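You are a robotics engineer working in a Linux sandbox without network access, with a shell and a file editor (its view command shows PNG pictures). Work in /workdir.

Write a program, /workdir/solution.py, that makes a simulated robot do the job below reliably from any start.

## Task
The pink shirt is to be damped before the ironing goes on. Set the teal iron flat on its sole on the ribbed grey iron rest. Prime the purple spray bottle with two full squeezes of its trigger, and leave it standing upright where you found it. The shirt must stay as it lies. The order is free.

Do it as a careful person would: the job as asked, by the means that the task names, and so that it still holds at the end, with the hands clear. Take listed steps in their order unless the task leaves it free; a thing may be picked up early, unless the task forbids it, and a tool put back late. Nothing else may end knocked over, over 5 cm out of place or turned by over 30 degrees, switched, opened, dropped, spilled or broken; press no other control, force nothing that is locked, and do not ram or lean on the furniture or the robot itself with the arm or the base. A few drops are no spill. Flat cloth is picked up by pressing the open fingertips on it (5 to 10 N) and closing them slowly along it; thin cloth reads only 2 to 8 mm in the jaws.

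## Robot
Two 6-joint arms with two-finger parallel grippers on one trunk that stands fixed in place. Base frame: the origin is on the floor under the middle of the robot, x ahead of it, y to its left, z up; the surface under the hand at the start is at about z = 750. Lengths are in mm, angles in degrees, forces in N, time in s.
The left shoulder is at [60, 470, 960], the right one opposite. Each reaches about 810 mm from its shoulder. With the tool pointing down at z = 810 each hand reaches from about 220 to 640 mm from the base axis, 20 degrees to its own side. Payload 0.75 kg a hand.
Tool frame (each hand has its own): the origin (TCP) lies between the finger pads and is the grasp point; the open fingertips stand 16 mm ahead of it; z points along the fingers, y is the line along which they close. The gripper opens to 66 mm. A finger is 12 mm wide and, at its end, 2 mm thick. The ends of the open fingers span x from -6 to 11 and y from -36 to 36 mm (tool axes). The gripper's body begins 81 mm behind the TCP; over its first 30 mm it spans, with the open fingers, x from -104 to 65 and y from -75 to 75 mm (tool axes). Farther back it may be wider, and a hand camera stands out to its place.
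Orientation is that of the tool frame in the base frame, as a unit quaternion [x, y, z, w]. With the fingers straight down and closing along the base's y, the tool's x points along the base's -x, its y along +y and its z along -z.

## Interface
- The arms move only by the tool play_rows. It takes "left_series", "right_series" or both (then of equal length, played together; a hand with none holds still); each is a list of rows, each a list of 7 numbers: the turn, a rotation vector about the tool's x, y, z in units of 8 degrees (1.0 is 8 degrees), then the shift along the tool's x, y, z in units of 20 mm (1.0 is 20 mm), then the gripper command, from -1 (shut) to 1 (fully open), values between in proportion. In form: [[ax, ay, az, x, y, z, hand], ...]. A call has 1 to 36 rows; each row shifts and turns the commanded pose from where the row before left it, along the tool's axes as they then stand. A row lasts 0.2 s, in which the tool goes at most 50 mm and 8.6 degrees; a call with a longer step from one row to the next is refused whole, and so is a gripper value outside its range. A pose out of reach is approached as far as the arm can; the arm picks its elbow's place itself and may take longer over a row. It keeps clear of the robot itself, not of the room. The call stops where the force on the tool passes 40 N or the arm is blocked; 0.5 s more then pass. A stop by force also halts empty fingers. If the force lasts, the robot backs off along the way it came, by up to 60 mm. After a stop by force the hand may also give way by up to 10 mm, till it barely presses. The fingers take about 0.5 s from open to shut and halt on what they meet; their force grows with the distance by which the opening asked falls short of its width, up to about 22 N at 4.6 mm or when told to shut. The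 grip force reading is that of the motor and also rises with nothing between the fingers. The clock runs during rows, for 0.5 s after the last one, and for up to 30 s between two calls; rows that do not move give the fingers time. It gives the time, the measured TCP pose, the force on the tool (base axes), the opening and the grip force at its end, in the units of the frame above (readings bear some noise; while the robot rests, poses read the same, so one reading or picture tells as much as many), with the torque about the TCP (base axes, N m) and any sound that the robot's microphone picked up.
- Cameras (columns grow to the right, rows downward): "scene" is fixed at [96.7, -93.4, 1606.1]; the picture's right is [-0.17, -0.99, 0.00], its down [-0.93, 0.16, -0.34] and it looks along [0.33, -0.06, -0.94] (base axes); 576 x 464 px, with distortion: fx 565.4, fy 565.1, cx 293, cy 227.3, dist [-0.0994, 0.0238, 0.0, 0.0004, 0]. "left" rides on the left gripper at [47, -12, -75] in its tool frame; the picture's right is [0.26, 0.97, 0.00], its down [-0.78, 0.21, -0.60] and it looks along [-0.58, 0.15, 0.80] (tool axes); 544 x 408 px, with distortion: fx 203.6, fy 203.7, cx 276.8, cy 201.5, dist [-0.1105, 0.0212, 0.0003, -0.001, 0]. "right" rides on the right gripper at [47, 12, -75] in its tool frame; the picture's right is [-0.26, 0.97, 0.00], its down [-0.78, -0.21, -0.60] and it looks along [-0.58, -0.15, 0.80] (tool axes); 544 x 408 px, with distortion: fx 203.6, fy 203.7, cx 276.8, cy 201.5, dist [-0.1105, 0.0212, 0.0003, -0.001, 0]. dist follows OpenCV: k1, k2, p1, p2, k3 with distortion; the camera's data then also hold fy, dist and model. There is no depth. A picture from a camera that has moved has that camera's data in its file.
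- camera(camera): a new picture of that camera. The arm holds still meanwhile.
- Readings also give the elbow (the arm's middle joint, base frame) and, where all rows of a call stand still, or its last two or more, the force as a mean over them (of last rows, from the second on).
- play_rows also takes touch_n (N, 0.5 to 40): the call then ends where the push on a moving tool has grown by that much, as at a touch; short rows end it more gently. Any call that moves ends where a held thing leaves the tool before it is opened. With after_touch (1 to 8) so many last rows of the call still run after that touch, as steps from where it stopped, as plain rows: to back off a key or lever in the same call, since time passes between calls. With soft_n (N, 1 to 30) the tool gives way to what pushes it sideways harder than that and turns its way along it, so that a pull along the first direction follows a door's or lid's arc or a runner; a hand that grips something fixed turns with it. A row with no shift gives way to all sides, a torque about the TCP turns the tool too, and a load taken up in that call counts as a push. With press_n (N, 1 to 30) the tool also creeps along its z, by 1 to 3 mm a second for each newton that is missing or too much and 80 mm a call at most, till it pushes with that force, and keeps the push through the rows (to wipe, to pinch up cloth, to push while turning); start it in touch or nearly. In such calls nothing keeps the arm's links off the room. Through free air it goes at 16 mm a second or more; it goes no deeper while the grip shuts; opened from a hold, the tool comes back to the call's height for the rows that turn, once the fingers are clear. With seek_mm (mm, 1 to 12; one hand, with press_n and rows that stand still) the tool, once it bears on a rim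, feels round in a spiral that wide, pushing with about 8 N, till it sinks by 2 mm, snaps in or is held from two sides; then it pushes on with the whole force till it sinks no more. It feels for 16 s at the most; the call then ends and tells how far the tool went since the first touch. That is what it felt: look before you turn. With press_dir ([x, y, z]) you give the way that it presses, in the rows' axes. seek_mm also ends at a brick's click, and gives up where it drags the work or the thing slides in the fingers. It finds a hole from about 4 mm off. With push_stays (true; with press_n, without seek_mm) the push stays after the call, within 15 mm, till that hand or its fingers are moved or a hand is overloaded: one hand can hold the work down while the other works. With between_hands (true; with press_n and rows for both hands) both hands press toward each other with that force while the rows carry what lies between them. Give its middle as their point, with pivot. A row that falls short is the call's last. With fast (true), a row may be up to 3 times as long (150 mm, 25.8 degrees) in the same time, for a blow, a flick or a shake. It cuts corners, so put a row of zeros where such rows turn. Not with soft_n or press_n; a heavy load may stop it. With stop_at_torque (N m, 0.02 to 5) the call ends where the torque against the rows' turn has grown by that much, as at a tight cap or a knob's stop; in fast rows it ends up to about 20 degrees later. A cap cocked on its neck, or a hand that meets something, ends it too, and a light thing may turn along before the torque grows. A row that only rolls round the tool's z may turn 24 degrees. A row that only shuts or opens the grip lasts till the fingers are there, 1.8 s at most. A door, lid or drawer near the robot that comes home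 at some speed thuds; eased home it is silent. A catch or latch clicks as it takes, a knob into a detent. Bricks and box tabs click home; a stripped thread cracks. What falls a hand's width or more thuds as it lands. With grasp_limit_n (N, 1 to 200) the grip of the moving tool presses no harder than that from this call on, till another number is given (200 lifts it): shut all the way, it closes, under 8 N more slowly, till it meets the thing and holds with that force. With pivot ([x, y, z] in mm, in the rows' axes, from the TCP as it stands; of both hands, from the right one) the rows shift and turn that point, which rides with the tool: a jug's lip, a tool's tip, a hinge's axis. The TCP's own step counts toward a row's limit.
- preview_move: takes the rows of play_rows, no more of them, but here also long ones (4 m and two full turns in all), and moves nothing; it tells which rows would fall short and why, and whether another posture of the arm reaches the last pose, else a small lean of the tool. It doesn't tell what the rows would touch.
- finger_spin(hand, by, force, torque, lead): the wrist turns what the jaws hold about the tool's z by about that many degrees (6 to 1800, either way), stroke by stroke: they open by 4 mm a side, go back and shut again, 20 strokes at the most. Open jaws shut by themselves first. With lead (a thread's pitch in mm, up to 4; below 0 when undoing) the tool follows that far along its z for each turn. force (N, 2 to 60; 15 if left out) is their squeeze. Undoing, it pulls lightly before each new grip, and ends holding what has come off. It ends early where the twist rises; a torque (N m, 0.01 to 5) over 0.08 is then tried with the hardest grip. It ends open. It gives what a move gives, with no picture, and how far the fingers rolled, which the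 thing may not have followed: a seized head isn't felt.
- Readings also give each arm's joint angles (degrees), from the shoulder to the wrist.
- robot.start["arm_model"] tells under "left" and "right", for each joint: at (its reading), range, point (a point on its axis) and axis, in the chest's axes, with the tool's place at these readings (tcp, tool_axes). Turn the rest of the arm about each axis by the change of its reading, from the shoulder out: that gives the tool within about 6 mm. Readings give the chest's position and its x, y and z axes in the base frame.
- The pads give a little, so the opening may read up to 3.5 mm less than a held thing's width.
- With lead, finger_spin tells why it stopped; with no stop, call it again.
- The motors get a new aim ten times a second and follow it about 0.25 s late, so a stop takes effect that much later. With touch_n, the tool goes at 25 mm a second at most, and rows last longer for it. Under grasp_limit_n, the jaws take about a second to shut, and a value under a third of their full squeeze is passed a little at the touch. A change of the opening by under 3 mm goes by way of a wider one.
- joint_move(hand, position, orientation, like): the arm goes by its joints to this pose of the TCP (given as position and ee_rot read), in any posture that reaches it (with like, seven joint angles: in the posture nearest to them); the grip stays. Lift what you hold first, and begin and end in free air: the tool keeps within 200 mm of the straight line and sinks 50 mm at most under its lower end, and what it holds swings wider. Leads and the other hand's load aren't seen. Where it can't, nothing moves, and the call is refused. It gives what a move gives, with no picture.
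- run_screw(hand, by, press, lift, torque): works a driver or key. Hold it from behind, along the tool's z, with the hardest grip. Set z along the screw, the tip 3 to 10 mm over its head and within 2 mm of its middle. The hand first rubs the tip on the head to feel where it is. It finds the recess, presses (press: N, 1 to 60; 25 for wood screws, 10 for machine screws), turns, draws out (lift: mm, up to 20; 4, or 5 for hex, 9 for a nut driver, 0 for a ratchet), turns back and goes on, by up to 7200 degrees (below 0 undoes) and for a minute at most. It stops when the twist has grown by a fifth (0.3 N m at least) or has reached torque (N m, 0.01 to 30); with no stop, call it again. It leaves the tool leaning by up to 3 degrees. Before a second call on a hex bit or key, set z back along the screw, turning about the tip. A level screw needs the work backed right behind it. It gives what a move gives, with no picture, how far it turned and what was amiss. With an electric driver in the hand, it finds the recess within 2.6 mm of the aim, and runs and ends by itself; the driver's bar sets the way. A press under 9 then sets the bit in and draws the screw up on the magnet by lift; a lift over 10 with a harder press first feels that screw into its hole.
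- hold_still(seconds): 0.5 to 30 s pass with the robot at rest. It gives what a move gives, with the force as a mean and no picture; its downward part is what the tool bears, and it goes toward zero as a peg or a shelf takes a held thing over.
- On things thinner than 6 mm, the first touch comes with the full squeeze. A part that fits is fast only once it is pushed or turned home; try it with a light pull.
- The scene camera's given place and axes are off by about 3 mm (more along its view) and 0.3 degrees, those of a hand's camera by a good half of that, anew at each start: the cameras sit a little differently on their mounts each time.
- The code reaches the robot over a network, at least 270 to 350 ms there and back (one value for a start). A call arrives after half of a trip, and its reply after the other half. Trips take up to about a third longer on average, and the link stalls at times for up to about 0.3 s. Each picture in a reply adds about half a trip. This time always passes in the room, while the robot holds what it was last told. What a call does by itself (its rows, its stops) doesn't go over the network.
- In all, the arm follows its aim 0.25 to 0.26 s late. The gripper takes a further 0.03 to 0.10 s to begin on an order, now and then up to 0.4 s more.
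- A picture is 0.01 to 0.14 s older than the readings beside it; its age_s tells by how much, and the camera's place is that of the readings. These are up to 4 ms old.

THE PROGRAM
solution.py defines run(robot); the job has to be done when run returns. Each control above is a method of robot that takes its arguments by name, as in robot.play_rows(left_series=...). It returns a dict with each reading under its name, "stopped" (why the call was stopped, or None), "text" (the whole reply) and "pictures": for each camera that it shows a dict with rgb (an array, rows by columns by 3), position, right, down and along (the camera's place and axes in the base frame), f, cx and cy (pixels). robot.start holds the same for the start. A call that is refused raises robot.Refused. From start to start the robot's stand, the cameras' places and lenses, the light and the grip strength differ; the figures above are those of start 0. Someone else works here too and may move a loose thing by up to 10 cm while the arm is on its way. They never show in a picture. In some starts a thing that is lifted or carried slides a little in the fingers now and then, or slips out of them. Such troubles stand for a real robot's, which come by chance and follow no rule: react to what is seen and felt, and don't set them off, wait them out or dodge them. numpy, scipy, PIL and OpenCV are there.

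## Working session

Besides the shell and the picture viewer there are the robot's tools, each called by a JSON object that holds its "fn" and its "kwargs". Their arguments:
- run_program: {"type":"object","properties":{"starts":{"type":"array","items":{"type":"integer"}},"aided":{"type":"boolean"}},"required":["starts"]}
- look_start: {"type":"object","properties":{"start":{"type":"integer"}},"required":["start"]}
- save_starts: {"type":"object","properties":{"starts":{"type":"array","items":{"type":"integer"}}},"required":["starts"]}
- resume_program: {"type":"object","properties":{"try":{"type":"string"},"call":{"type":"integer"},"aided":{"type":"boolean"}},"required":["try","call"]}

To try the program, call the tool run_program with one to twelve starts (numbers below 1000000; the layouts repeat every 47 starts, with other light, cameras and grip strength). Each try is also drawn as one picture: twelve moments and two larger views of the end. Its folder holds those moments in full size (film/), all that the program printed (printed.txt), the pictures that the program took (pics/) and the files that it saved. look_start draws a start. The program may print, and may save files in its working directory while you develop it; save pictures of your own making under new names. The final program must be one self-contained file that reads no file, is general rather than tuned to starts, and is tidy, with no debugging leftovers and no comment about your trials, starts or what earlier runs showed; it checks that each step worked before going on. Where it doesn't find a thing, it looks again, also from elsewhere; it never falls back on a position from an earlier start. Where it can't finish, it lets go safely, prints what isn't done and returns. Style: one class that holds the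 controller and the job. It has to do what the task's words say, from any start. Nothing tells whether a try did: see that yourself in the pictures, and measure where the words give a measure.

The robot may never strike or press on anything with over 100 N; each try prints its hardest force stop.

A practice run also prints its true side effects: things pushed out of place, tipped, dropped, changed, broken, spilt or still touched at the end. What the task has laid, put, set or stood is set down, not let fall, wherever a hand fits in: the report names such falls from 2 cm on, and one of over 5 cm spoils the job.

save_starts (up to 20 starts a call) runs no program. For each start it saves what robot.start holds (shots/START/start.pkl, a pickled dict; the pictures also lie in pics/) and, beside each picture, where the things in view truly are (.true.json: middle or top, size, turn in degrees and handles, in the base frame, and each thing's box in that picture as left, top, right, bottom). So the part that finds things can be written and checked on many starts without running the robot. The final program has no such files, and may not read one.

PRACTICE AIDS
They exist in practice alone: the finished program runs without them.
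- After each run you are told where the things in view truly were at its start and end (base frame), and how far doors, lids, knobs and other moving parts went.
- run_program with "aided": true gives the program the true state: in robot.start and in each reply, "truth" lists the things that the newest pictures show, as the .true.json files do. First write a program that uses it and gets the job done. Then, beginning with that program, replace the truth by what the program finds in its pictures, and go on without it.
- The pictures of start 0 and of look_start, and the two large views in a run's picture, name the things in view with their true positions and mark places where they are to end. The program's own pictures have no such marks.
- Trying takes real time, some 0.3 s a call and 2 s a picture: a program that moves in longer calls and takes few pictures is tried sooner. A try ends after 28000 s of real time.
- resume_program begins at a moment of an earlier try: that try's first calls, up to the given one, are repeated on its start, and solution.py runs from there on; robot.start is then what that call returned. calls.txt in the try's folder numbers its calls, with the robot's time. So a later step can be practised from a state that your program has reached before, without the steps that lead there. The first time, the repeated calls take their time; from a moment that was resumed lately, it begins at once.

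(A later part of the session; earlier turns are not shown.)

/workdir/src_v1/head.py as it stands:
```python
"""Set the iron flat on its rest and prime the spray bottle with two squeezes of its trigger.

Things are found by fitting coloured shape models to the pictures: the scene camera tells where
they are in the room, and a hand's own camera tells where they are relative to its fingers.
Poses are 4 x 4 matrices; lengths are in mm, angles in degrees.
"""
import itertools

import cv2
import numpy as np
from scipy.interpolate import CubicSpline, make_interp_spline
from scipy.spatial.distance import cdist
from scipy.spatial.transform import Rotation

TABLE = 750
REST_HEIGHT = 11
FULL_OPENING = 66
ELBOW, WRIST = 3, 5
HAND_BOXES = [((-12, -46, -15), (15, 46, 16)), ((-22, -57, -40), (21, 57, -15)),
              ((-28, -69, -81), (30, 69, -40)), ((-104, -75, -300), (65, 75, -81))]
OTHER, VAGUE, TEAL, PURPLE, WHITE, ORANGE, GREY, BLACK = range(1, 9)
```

View /workdir/view/ends.png

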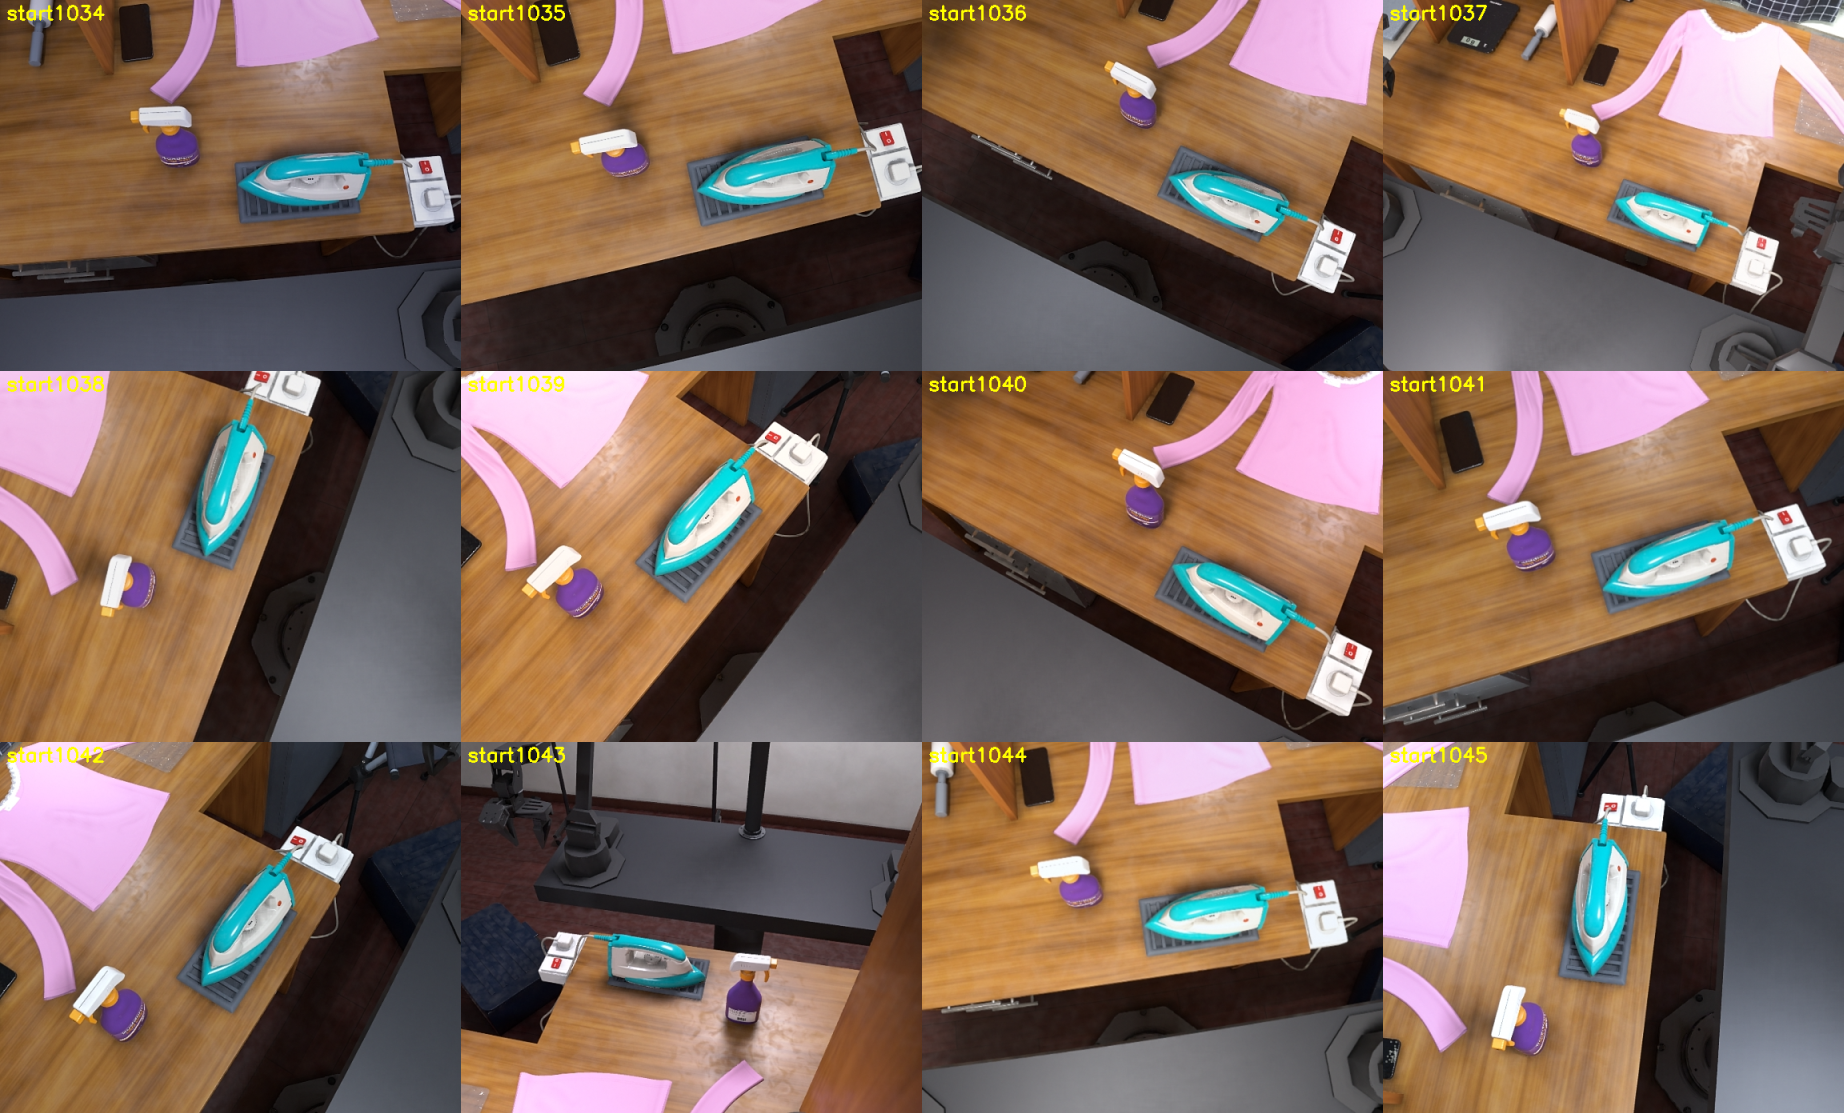

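View /workdir/runs/030_start1038/film.png

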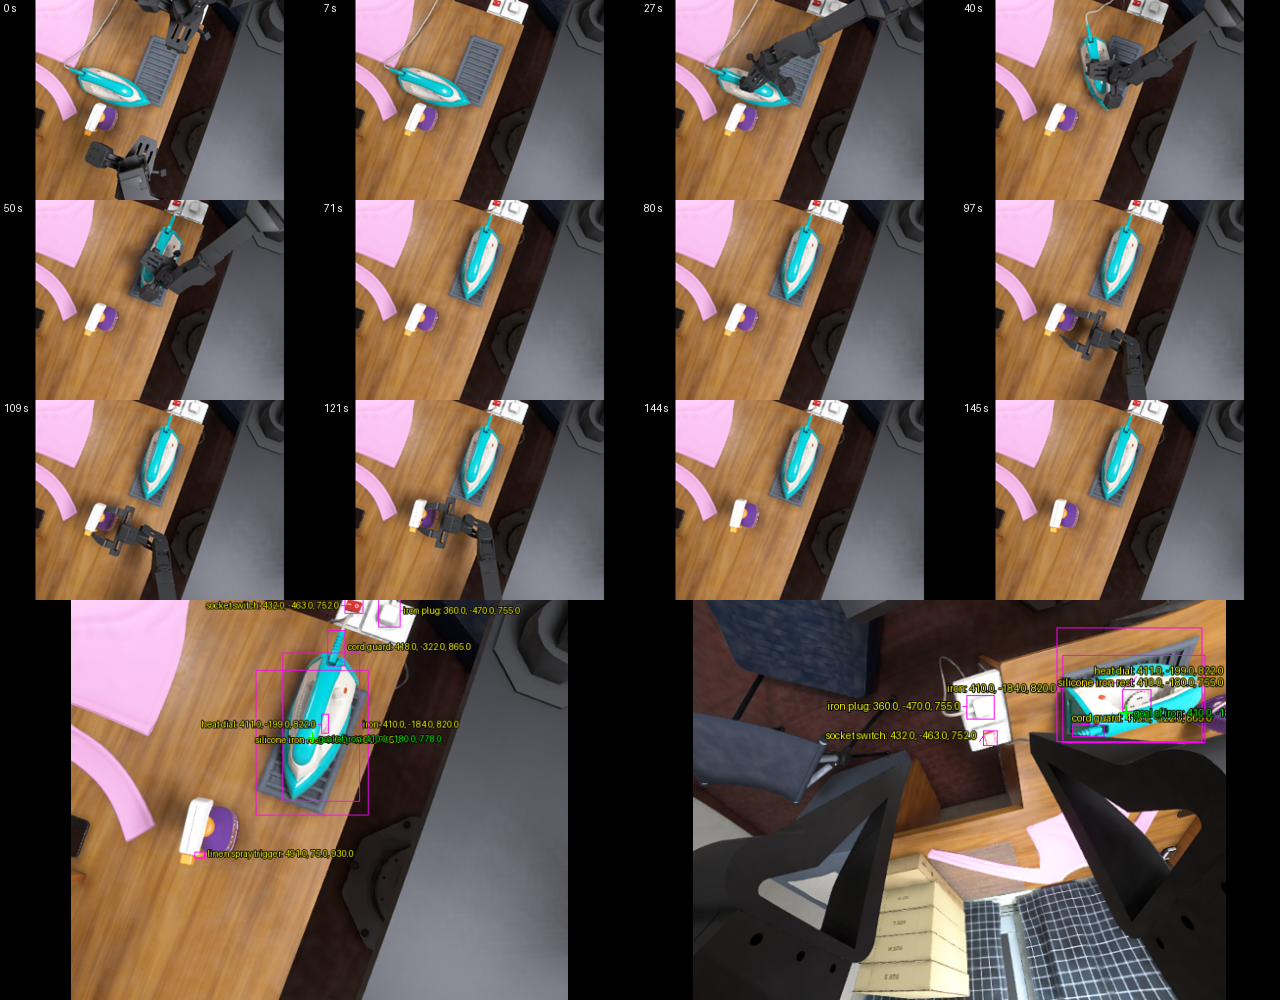

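```bash
cd /workdir && md5sum solution.py && wc -l solution.py src/*.py && ls && cat build.sh
```

```text
95909445cdd04cd4c841a3ad04d81492  solution.py
  952 solution.py
   49 src/arm.py
  333 src/geom.py
   33 src/head.py
  480 src/job.py
   57 src/shapes.py
   54 src/shapes_draft.py
 1958 total
build.sh
dev
pics
runs
shots
solution.py
src
src_v1
src_v2
src_v3
start0
view
#!/bin/bash
cd /workdir; cat src/head.py src/shapes.py src/geom.py src/arm.py src/job.py > dev/G.py
if [ "$1" = final ]; then cp dev/G.py solution.py; fi
echo "def heading(pose): return np.degrees(np.arctan2(pose[1, 0], pose[0, 0]))" >> dev/G.py
if [ "$1" != final ]; then cat dev/G.py dev/wrap.py > solution.py; fi
python -c "import ast;ast.parse(open('solution.py').read())"
```

```bash
cd /workdir && cat src/job.py
```

```text
class Job:
    """Drives the robot through the job. A step that goes wrong raises RuntimeError and is begun anew."""

    DOWN = turn(y=180)
    SIDE = {"left": 1, "right": -1}
    # For each thing its main colour, the spread of its pose, and the share of its edges that must be met.
    SOUGHT = {"iron": (TEAL, (20, 20, 6, 5, 5, 10), 0.45), "bottle": (PURPLE, STANDING, 0.45),
              "rest": (GREY, STANDING, 0.25)}
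    TRIES = 8
    MOST_OVERHANG = 12  # by this much the sole may stand out over a side of the rest
    WIDE, NARROW = 54, 44  # openings for passing the iron's handle, and for going deeper along it
    DEEPER = shift(z=10)

    def __init__(self, robot):
        self.robot = robot
        self.state = robot.start
        self.chest = frame(self.state["chest position"], np.transpose(self.state["chest axes"]))
        self.models = robot.start["arm_model"]
        self.aim = {hand: self.pose(hand) for hand in self.SIDE}
        self.sag = {hand: np.zeros(7) for hand in self.SIDE}
        self.opening = dict.fromkeys(self.SIDE, FULL_OPENING)
        self.shapes = {"iron": iron_shape(), "bottle": bottle_shape(), "rest": rest_shape()}
        self.places = {}
        self.clicks = 0
        self.squeezes = 0
        self.bottle_home = None

    # Moving

    def pose(self, hand):
        return frame(self.state[hand + "_position"], Rotation.from_quat(self.state[hand + "_ee_rot"]).as_matrix())

    def width(self, hand):
        return self.state[hand + "_width"]

    def joints(self, hand):
        """The joint angles that go with the measured pose."""
        return next(self.trace(hand, [self.pose(hand)]))[0]

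    def pose_at(self, hand, joints):
        return self.chest @ arm_pose(self.models[hand], joints)[0]

    def trace(self, hand, poses):
        """The joint angles at each of these poses in turn, and by how much each pose is missed."""
        joints = np.array(self.state[hand + "_joint angles"], float)
        for pose in poses:
            joints, miss = solve_joints(self.models[hand], inverse(self.chest) @ pose, joints)
            yield joints, miss

    def rows(self, hand, poses, opening):
        steps = [difference(inverse(start) @ end, np.eye(4)) for start, end in zip([self.aim[hand]] + poses, poses)]
        return [[*(step[3:] / 8).tolist(), *(step[:3] / 20).tolist(), 2 * opening / FULL_OPENING - 1] for step in steps]

    def play(self, hand, rows, aim, **options):
        self.state = self.robot.play_rows(**{hand + "_series": rows}, **options)
        self.aim[hand] = aim
        self.clicks += "click" in self.state["text"]
        if self.state["stopped"] or "out of reach" in self.state["text"]:
            self.aim[hand] = self.pose(hand)
            raise RuntimeError(self.state["stopped"] or "a pose was out of reach")

    def go(self, hand, *targets, pace=30):
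        """Move through the targets by pace mm a row, each joint's aim leading it by its sag and friction.

        The aims end in the middle of the friction, so that nothing creeps; what is missed is taken for sag.
        """
        path = [self.pose(hand)] + through([self.pose(hand), *targets], pace, min(7, pace / 2))
        joints = np.array([angles for angles, _ in self.trace(hand, path)])
        steps = np.diff(joints, axis=0)
        pushes = FRICTION * np.sign(steps) * (np.abs(steps) * len(steps) > 0.1)
        aims = [joints[0] + pushes[0], *(joints[1:] + pushes), joints[-1] + pushes[-1], joints[-1]]
        aims = through([self.aim[hand]] + [self.pose_at(hand, angles + self.sag[hand]) for angles in aims], 45, 8)
        for first in range(0, len(aims), 36):
            part = aims[first:first + 36]
            self.play(hand, self.rows(hand, part, self.opening[hand]), part[-1])
        self.sag[hand] = np.clip(self.sag[hand] + 0.8 * (joints[-1] - self.joints(hand)), -MOST_SAG, MOST_SAG)

    def settle(self, hand, target, tolerance, pace=8, tries=5):
        """Bring the measured pose to the target; tells whether it got there."""
        for attempt in range(tries + 1):
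            if np.abs(difference(target, self.pose(hand))).max() < tolerance:
                return True
            if attempt < tries:
                self.go(hand, target, pace=pace)
        return False

    def grip(self, hand, *openings, **options):
        self.opening[hand] = openings[-1]
        rows = [self.rows(hand, [self.aim[hand]], opening)[0] for opening in openings]
        self.play(hand, rows, self.aim[hand], **options)

    def parking(self, hand, x=300, y=490):
        return shift(x, y * self.SIDE[hand], TABLE + 340) @ self.DOWN

    def park(self, hand, *place):
        self.settle(hand, self.parking(hand, *place), 20, pace=35, tries=1)

    def can_follow(self, hand, route, bend):
        """Whether the arm can follow the route clear of its limits and of the robot, its elbow bent this much."""
        low, high = np.transpose(self.models[hand]["range"])
        for joints, miss in self.trace(hand, through([self.pose(hand)] + route, 120, 25)):
            inside = np.all((low == high) | (joints > low + 8) & (joints < high - 8))
            if miss > 1 or not inside or joints[ELBOW] < bend or abs(joints[WRIST]) < 12:
                return False
        preview = self.robot.preview_move(**{hand + "_series": self.rows(hand, route, FULL_OPENING)})
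        return "short" not in preview["text"]

    # Seeing

    def look(self, camera):
        """A new picture, with a mask of what the robot itself hides in it."""
        picture = self.robot.camera(camera=camera)["pictures"][camera]
        if camera in self.SIDE:
            return hiding(picture, render(picture, finger_shape(self.width(camera)), self.pose(camera))[0] >= 0, 13)
        arms = np.zeros(picture["rgb"].shape[:2], np.uint8)
        for hand in self.SIDE:
            for points in self.arm_parts(hand):
                cv2.fillConvexPoly(arms, cv2.convexHull(project(picture, points).astype(np.int32)), 1)
        return hiding(picture, arms, 3)

    def arm_parts(self, hand):
        """The corners of boxes that hold the fingers, the gripper's body and the arm's links."""
        def corners(low, high):
            return np.array(list(itertools.product(*zip(low, high))), float)

        tool = self.pose(hand)
        for box, side in itertools.product(FINGER_BOXES, (1, -1)):
            yield carry(tool, (corners(*box) + [0, self.width(hand) / 2, 0]) * [1, side, 1])
        for box in BODY_BOXES:
            yield carry(tool, corners(*box))
        joints = carry(self.chest, arm_pose(self.models[hand], np.array(self.state[hand + "_joint angles"]))[1])
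        for ends in zip(joints, joints[1:]):
            yield np.concatenate([end + corners([-35] * 3, [35] * 3) for end in ends])

    def overviews(self):
        """Pictures of the table: the scene camera's with the arms drawn aside, then each hand's from above."""
        for place in ((300, 490), (230, 600)):
            for hand in self.SIDE:
                self.park(hand, *place)
            yield self.look("scene")
        for y, hand in itertools.product((70, 220), self.SIDE):
            self.go(hand, self.parking(hand, 380, y) @ turn(y=-25))
            picture = self.look(hand)
            self.park(hand)
            yield picture

    def survey(self):
        """Find the iron, the bottle and the rest, looking from one place after another."""
        known, found, self.places = self.places, {}, {}
        for picture in self.overviews():
            for name, (colour, spread, enough) in self.SOUGHT.items():
                if name not in found:
                    guesses = [known[name]] if name in known else []
                    pose, share = search(picture, self.shapes[name], colour, spread, guesses)
                    if share > enough:
                        found[name] = pose
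                if name == "iron" and name in found:
                    picture = hiding(picture, render(picture, self.shapes[name], found[name])[0] >= 0, 5)
            if len(found) == len(self.SOUGHT):
                self.places = found
                return
        raise RuntimeError("could not find the " + " and the ".join(self.SOUGHT.keys() - found.keys()))

    def spot(self, picture, name, guess, spread=(15, 15, 15, 3, 3, 4)):
        """Where a thing is according to a hand's picture, in the terms of that hand's readings."""
        best, best_share = None, 0.5
        for reach in (20, 70, 140):
            pose, share = track(picture, self.shapes[name], guess, spread, reach)
            if share > 0.75:
                return pose
            if share > best_share:
                best, best_share = pose, share
        if best is None:
            raise RuntimeError(f"the {name} is not where it was expected")
        return best

    def check_unmoved(self, *names):
        """Make sure that these things, as far as the arms leave them in sight, are still in their places."""
        picture = self.look("scene")
        for name in names:
            shape, place = self.shapes[name], self.places[name]
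            pose, share = fit(picture, shape, place, STANDING)
            gone = share < self.SOUGHT[name][2] or np.linalg.norm(difference(pose, place)[:2]) > 12
            if gone and in_view(picture, shape, place) > 0.3:
                raise RuntimeError(f"the {name} has been moved")

    # The iron

    def iron_is_set(self, slack):
        """Whether the iron lies flat along the middle of the rest, its sole at most slack mm over the sides."""
        iron = inverse(self.places["rest"]) @ self.places["iron"]
        overhang = np.abs(carry(iron, IRON_SOLE)[:, 1]).max() - REST_REACH[1]
        return overhang < slack and abs(carry(iron, (5, 0, 0))[0]) < 20 + slack and tilt(iron) < 3.5

    def reach(self, hand, tool):
        """The level line from the shoulder to the wrist."""
        return (carry(tool, WRIST_CENTRE) - carry(self.chest, self.models[hand]["point"][SHOULDER]))[:2]

    def overreach(self, hand, tool):
        return max(np.linalg.norm(self.reach(hand, tool)) - BEARING_REACH, 0)

    def bearable(self, hand, tool):
        """The pose, moved outward if a stretched arm's shoulder would have to raise the load to get there."""
        shoulder = self.joints(hand)[SHOULDER]
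        for _ in range(80):
            if not self.overreach(hand, tool) or next(self.trace(hand, [tool]))[0][SHOULDER] >= shoulder:
                break
            tool = shift(*unit(self.reach(hand, tool))) @ tool
        return tool

    def iron_ways(self, bottle):
        """Straight ways for the iron onto the middle of the rest that keep it off the bottle.

        A short turn is preferred, and one that leaves the heel with its cord away from the bottle.
        """
        iron, rest = self.places["iron"], self.places["rest"]
        goals = [rest @ turn(z=yaw) @ shift(-5, 0, REST_HEIGHT) for yaw in (0, 180)]
        to_bottle = unit(bottle.mean(0) - rest[:3, 3])
        goals.sort(key=lambda goal: abs(difference(goal, iron)[5]) - 40 * to_bottle @ goal[:3, 0])
        for goal in goals:
            way = [iron] + between(iron, goal, 25, 12)
            gaps = [cdist(surface(self.shapes["iron"], pose), bottle).min() for pose in way]
            if min(gaps) > min(gaps[0] - 2, 20):
                yield way

    def handle_grasp(self, roll, pitch, flip):
        """The tool in the iron's axes. A leaning pad bears with its lower edge, which goes over the centre of mass."""
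        place = shift(IRON_BALANCE + np.clip(pitch, -12, 12), 0, HANDLE_HEIGHT)
        return place @ turn(x=roll) @ turn(y=pitch) @ turn(z=flip) @ self.DOWN @ shift(z=-1)

    def plan_iron(self):
        """A hand, its grasp on the handle and the iron's way to the rest."""
        iron = self.places["iron"]
        bottle = surface(self.shapes["bottle"], self.places["bottle"])
        body = self.shapes["iron"][0].mean(1)
        body = np.r_[body[body[:, 2] < 60], HEAT_DIAL]
        grasps = [self.handle_grasp(*angles)
                  for angles in itertools.product(range(-40, 41, 5), range(-45, 46, 5), (0, 180))]
        grasps = [grasp for grasp in grasps if hand_clearance(grasp, body, self.WIDE) > 7
                  and hand_clearance(grasp @ self.DEEPER, body, self.NARROW) > 6]
        hands = sorted(self.SIDE, key=lambda hand: -self.SIDE[hand] * self.places["rest"][1, 3])
        demands = (68, 22), (58, 18), (48, 10), (30, 8)  # the elbow's least bend, the hand's least gap to the bottle
        for way, (bend, margin), hand in itertools.product(self.iron_ways(bottle), demands, hands):
            grasps.sort(key=lambda grasp: self.overreach(hand, iron @ grasp) + 150 * grasp[2, 2] - 6 * grasp[2, 0])
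            for grasp in grasps:
                tools = [pose @ grasp @ self.DEEPER for pose in way]
                route = [tools[0] @ shift(z=-110), *tools, tools[-1] @ shift(z=-60)]
                if (all(hand_clearance(tool, bottle, self.WIDE) > margin
                        for tool in through([self.pose(hand)] + route, 60, 30))
                        and self.can_follow(hand, route, bend)):
                    return hand, grasp, way
        raise RuntimeError("found no way to carry the iron to its rest")

    def take_iron(self, hand, grasp):
        """Grip the handle; returns the tool's pose in the iron's axes, as the hand's camera sees it."""
        iron = self.places["iron"]
        self.opening[hand] = self.WIDE
        self.go(hand, iron @ grasp @ shift(z=-100))
        for depth, opening in ((shift(z=-45), self.WIDE), (shift(), self.WIDE), (self.DEEPER, self.NARROW)):
            iron = self.spot(self.look(hand), "iron", iron)
            if np.linalg.norm(difference(iron, self.places["iron"])[:2]) > 45:
                raise RuntimeError("the iron has been moved")
            self.opening[hand] = opening
            self.settle(hand, iron @ grasp @ depth, 2.5, pace=12)
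        self.check_unmoved("iron", "bottle", "rest")
        self.grip(hand, 36, 0, 0, grasp_limit_n=200)
        return self.check_grasp(hand, inverse(iron) @ self.pose(hand))

    def holds_iron(self, hand):
        return self.opening[hand] == 0 and 20 < self.width(hand) < 42

    def check_grasp(self, hand, grasp):
        """The grasp as it is seen now; it must be much like the given one, the handle well behind the fingertips."""
        if not self.holds_iron(hand):
            raise RuntimeError("the iron's handle is not between the fingers")
        iron = self.spot(self.look(hand), "iron", self.pose(hand) @ inverse(grasp), (8, 8, 8, 4, 4, 4))
        handle = carry(inverse(self.pose(hand)) @ iron, [(x, 0, HANDLE_HEIGHT) for x in range(-60, 30)])
        if handle[np.abs(handle[:, 0]).argmin(), 2] > 5:
            raise RuntimeError("the iron's handle has crept toward the fingertips")
        if np.linalg.norm(difference(iron @ grasp, self.pose(hand))[3:]) > 14:
            raise RuntimeError("the iron has swung in the fingers")
        return inverse(iron) @ self.pose(hand)

    def over_rest(self, iron, margin):
        sole = carry(inverse(self.places["rest"]) @ iron, IRON_SOLE)
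        return np.all(np.abs(sole[:, :2]) < REST_REACH + margin, 1).any()

    def carry_iron(self, hand, grasp, way):
        """Take the iron along its way, low over the table; returns the tool's pose above the goal.

        It slides as long as the arm is too stretched to bear it, but never into the side of the rest.
        """
        offset = shift(*difference(self.pose(hand), way[0] @ grasp)[:3])
        held = inverse(offset @ way[0]) @ self.pose(hand)
        tools = [offset @ pose @ held for pose in way]
        free = len(way) if self.over_rest(way[0], -5) else [self.over_rest(pose, 8) for pose in way].index(True)
        slid = np.argmin([self.overreach(hand, tool) for tool in tools[:max(free, 1)]])
        if slid:
            self.go(hand, *tools[1:slid + 1], pace=6)
            self.check_grasp(hand, grasp)
        self.sag[hand] = self.sag[hand] - LOAD_SAG
        for tool in tools[slid:]:
            tool = shift(z=tools[-1][2, 3] + 16 - tool[2, 3]) @ tool
            self.settle(hand, self.bearable(hand, tool), 5, pace=10, tries=2)
            self.check_grasp(hand, grasp)
        return tool

    def set_down(self, hand, above):
        """Lower the iron until the hand falls short of its aim and no longer feels the weight."""
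        shortfall = 0
        for _ in range(16):
            height = self.pose(hand)[2, 3] - 7
            self.go(hand, self.bearable(hand, shift(z=height - above[2, 3]) @ above), pace=3)
            shortfall = max(shortfall + self.pose(hand)[2, 3] - height, 0)
            if shortfall > (8 if self.state[hand + "_contact_force"][2] > 0 else 22) or not self.holds_iron(hand):
                return

    def let_go(self, hand, above, unloaded_sag):
        """Set the iron down, below the given pose or else where it is, and open the fingers slowly."""
        for _ in range(3):
            with self.attempt():
                if self.holds_iron(hand):
                    self.set_down(hand, self.pose(hand) if above is None else above)
                break
        self.sag[hand] = unloaded_sag
        with self.attempt():
            self.go(hand, self.pose(hand), pace=3)
        with self.attempt():
            self.grip(hand, 27, 32, 38, self.NARROW)

    def move_iron(self):
        hand, grasp, way = self.plan_iron()
        above = unloaded_sag = None
        with self.attempt():
            grasp = self.take_iron(hand, grasp)
            unloaded_sag = self.sag[hand]
            above = self.carry_iron(hand, grasp, way)
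        if self.opening[hand] == 0:
            self.let_go(hand, above, self.sag[hand] if unloaded_sag is None else unloaded_sag)
        with self.attempt():
            self.go(hand, self.pose(hand) @ inverse(self.DEEPER), pace=5)
        self.opening[hand] = self.WIDE
        self.withdraw(hand)

    def withdraw(self, hand):
        back = self.pose(hand) @ shift(z=-50)
        self.go(hand, back, pace=10)
        self.opening[hand] = FULL_OPENING
        self.go(hand, shift(z=50) @ moved(back, 0.15 * difference(self.parking(hand), back)), self.parking(hand))

    # The bottle

    @staticmethod
    def straddle(side, pitch, gap, height, lead=15):
        """The tool in the bottle's axes: one finger behind the neck, the other before the trigger."""
        return (shift(lead, 0, height) @ turn(z=-88 * side) @ turn(y=90 + pitch)) @ shift(z=-gap)

    def plan_bottle(self):
        """A hand, the side from which it comes to the trigger, and how far it points downward."""
        bottle = self.places["bottle"]
        iron = surface(self.shapes["iron"], self.places["iron"])
        hands = sorted(self.SIDE, key=lambda hand: -self.SIDE[hand] * (bottle[1, 3] - self.places["iron"][1, 3]))
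        for bend, pitch, hand, side in itertools.product((55, 42), (0, 8, 16, 24, 32), hands, (1, -1)):
            route = [bottle @ self.straddle(side, pitch, *stop) for stop in ((130, 230), (110, 150), (-15, 150))]
            clear = all(hand_clearance(tool, iron) > 12 for tool in through(route, 40, 20))
            if clear and self.can_follow(hand, route, bend):
                return hand, side, pitch
        raise RuntimeError("found no way to reach the trigger")

    def righted(self, hand, bottle):
        """Where the bottle, which may have shifted and lean on a finger, will stand once it is free."""
        step = difference(self.spot(self.look(hand), "bottle", bottle, (8, 8, 3, 3, 3, 6)), bottle)
        return moved(bottle, step * [1, 1, 0, 0, 0, 1])

    def squeeze(self, hand, pulled):
        """One stroke of the trigger; the hand gives way to the pulled pose, so that the bottle's foot stays."""
        ready, clicks = self.pose(hand), self.clicks
        self.grip(hand, FULL_OPENING, grasp_limit_n=20)
        try:
            self.opening[hand] = 0
            self.go(hand, pulled, pace=6)
            self.grip(hand, 0, 0)
        finally:
            shut = self.width(hand)
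            full = self.clicks > clicks or 44 < shut < 50
            self.squeezes += full
            self.opening[hand] = FULL_OPENING
            self.go(hand, ready, pace=6)
        if not (full and 40 < shut < 52):
            raise RuntimeError("the trigger did not go home, or a finger slid off it")

    def finger_offsets(self, hand, picture):
        """How far the fingers are seen off their nominal place, in tool axes; empty if they cannot be made out."""
        fingers, share = fit(dict(picture, hidden=0 * picture["hidden"]), finger_shape(self.width(hand)),
                             self.pose(hand), (1.5, 1.5, 2, 0.1, 0.1, 0.1))
        return [carry(inverse(self.pose(hand)), fingers[:3, 3])] if share > 0.4 else []

    def prime_bottle(self):
        """Come in low round the neck, rise to the trigger, squeeze, and go out the same way. The bottle stands."""
        hand, side, pitch = self.plan_bottle()
        bottle = self.places["bottle"]
        if not self.squeezes:
            self.bottle_home = bottle
        offsets = []

        def target(gap, height, lead=15):
            jaws = np.median(offsets, 0) if offsets else np.zeros(3)
            return bottle @ self.straddle(side, pitch, gap, height, lead) @ shift(*-jaws)

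        with self.attempt():
            self.go(hand, target(130, 230))
            self.check_unmoved("bottle", "iron")
            self.go(hand, target(110, 150))
            for gap, tolerance in ((65, 3), (35, 1.5), (35, 1.2), (0, 1.5), (0, 1.5)):
                picture = self.look(hand)
                if gap > 20:
                    offsets += self.finger_offsets(hand, picture)
                bottle = self.spot(picture, "bottle", bottle)
                self.settle(hand, target(gap, 149), tolerance, pace=6)
            while self.squeezes < 2:
                bottle = self.righted(hand, bottle)
                self.settle(hand, target(0, 161, 14), 1.2, pace=3)
                self.squeeze(hand, target(0, 161, 3))
        neck = carry(inverse(self.pose(hand)) @ bottle, (0, 0, 150))
        if neck[2] < 25:
            for _ in range(2):
                with self.attempt():
                    bottle = self.righted(hand, bottle)
                with self.attempt():
                    self.settle(hand, target(0, 147, 15.5), 1.5, pace=3, tries=3)
            with self.attempt():
                self.go(hand, target(0, 147, 15.5), target(35, 147, 15.5), pace=4)
        self.withdraw(hand)

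    # The job

    @contextlib.contextmanager
    def attempt(self):
        """Report a step that goes wrong, and go on after it."""
        try:
            yield
        except (RuntimeError, self.robot.Refused) as trouble:
            print("Setback:", trouble)

    def undone(self):
        """What is still amiss according to the last survey."""
        if not self.places:
            yield "the things could not be found, so nothing is checked"
        elif not self.iron_is_set(self.MOST_OVERHANG):
            yield "the iron is not flat on the middle of its rest"
        if self.squeezes < 2:
            yield f"the trigger had {self.squeezes} of its 2 full squeezes"
        if self.places and self.bottle_home is not None:
            step = difference(self.places["bottle"], self.bottle_home)
            if np.linalg.norm(step[:2]) > 35 or abs(step[5]) > 25:
                yield "the bottle does not stand as it was found"

    def work(self):
        """Look, do what is still to be done, and look again with the hands clear."""
        iron_tries = bottle_tries = blind_tries = 0
        while blind_tries < 2:
            with self.attempt():
                blind_tries += 1
                self.survey()
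                blind_tries = 0
                slack = min(7 * iron_tries - 10, self.MOST_OVERHANG)  # less exacting with each try
                if not self.iron_is_set(slack) and iron_tries < self.TRIES:
                    iron_tries += 1
                    self.move_iron()
                elif self.squeezes < 2 and bottle_tries < self.TRIES:
                    bottle_tries += 1
                    self.prime_bottle()
                else:
                    break
        for fault in self.undone():
            print("Not done:", fault)


def run(robot):
    Job(robot).work()
```

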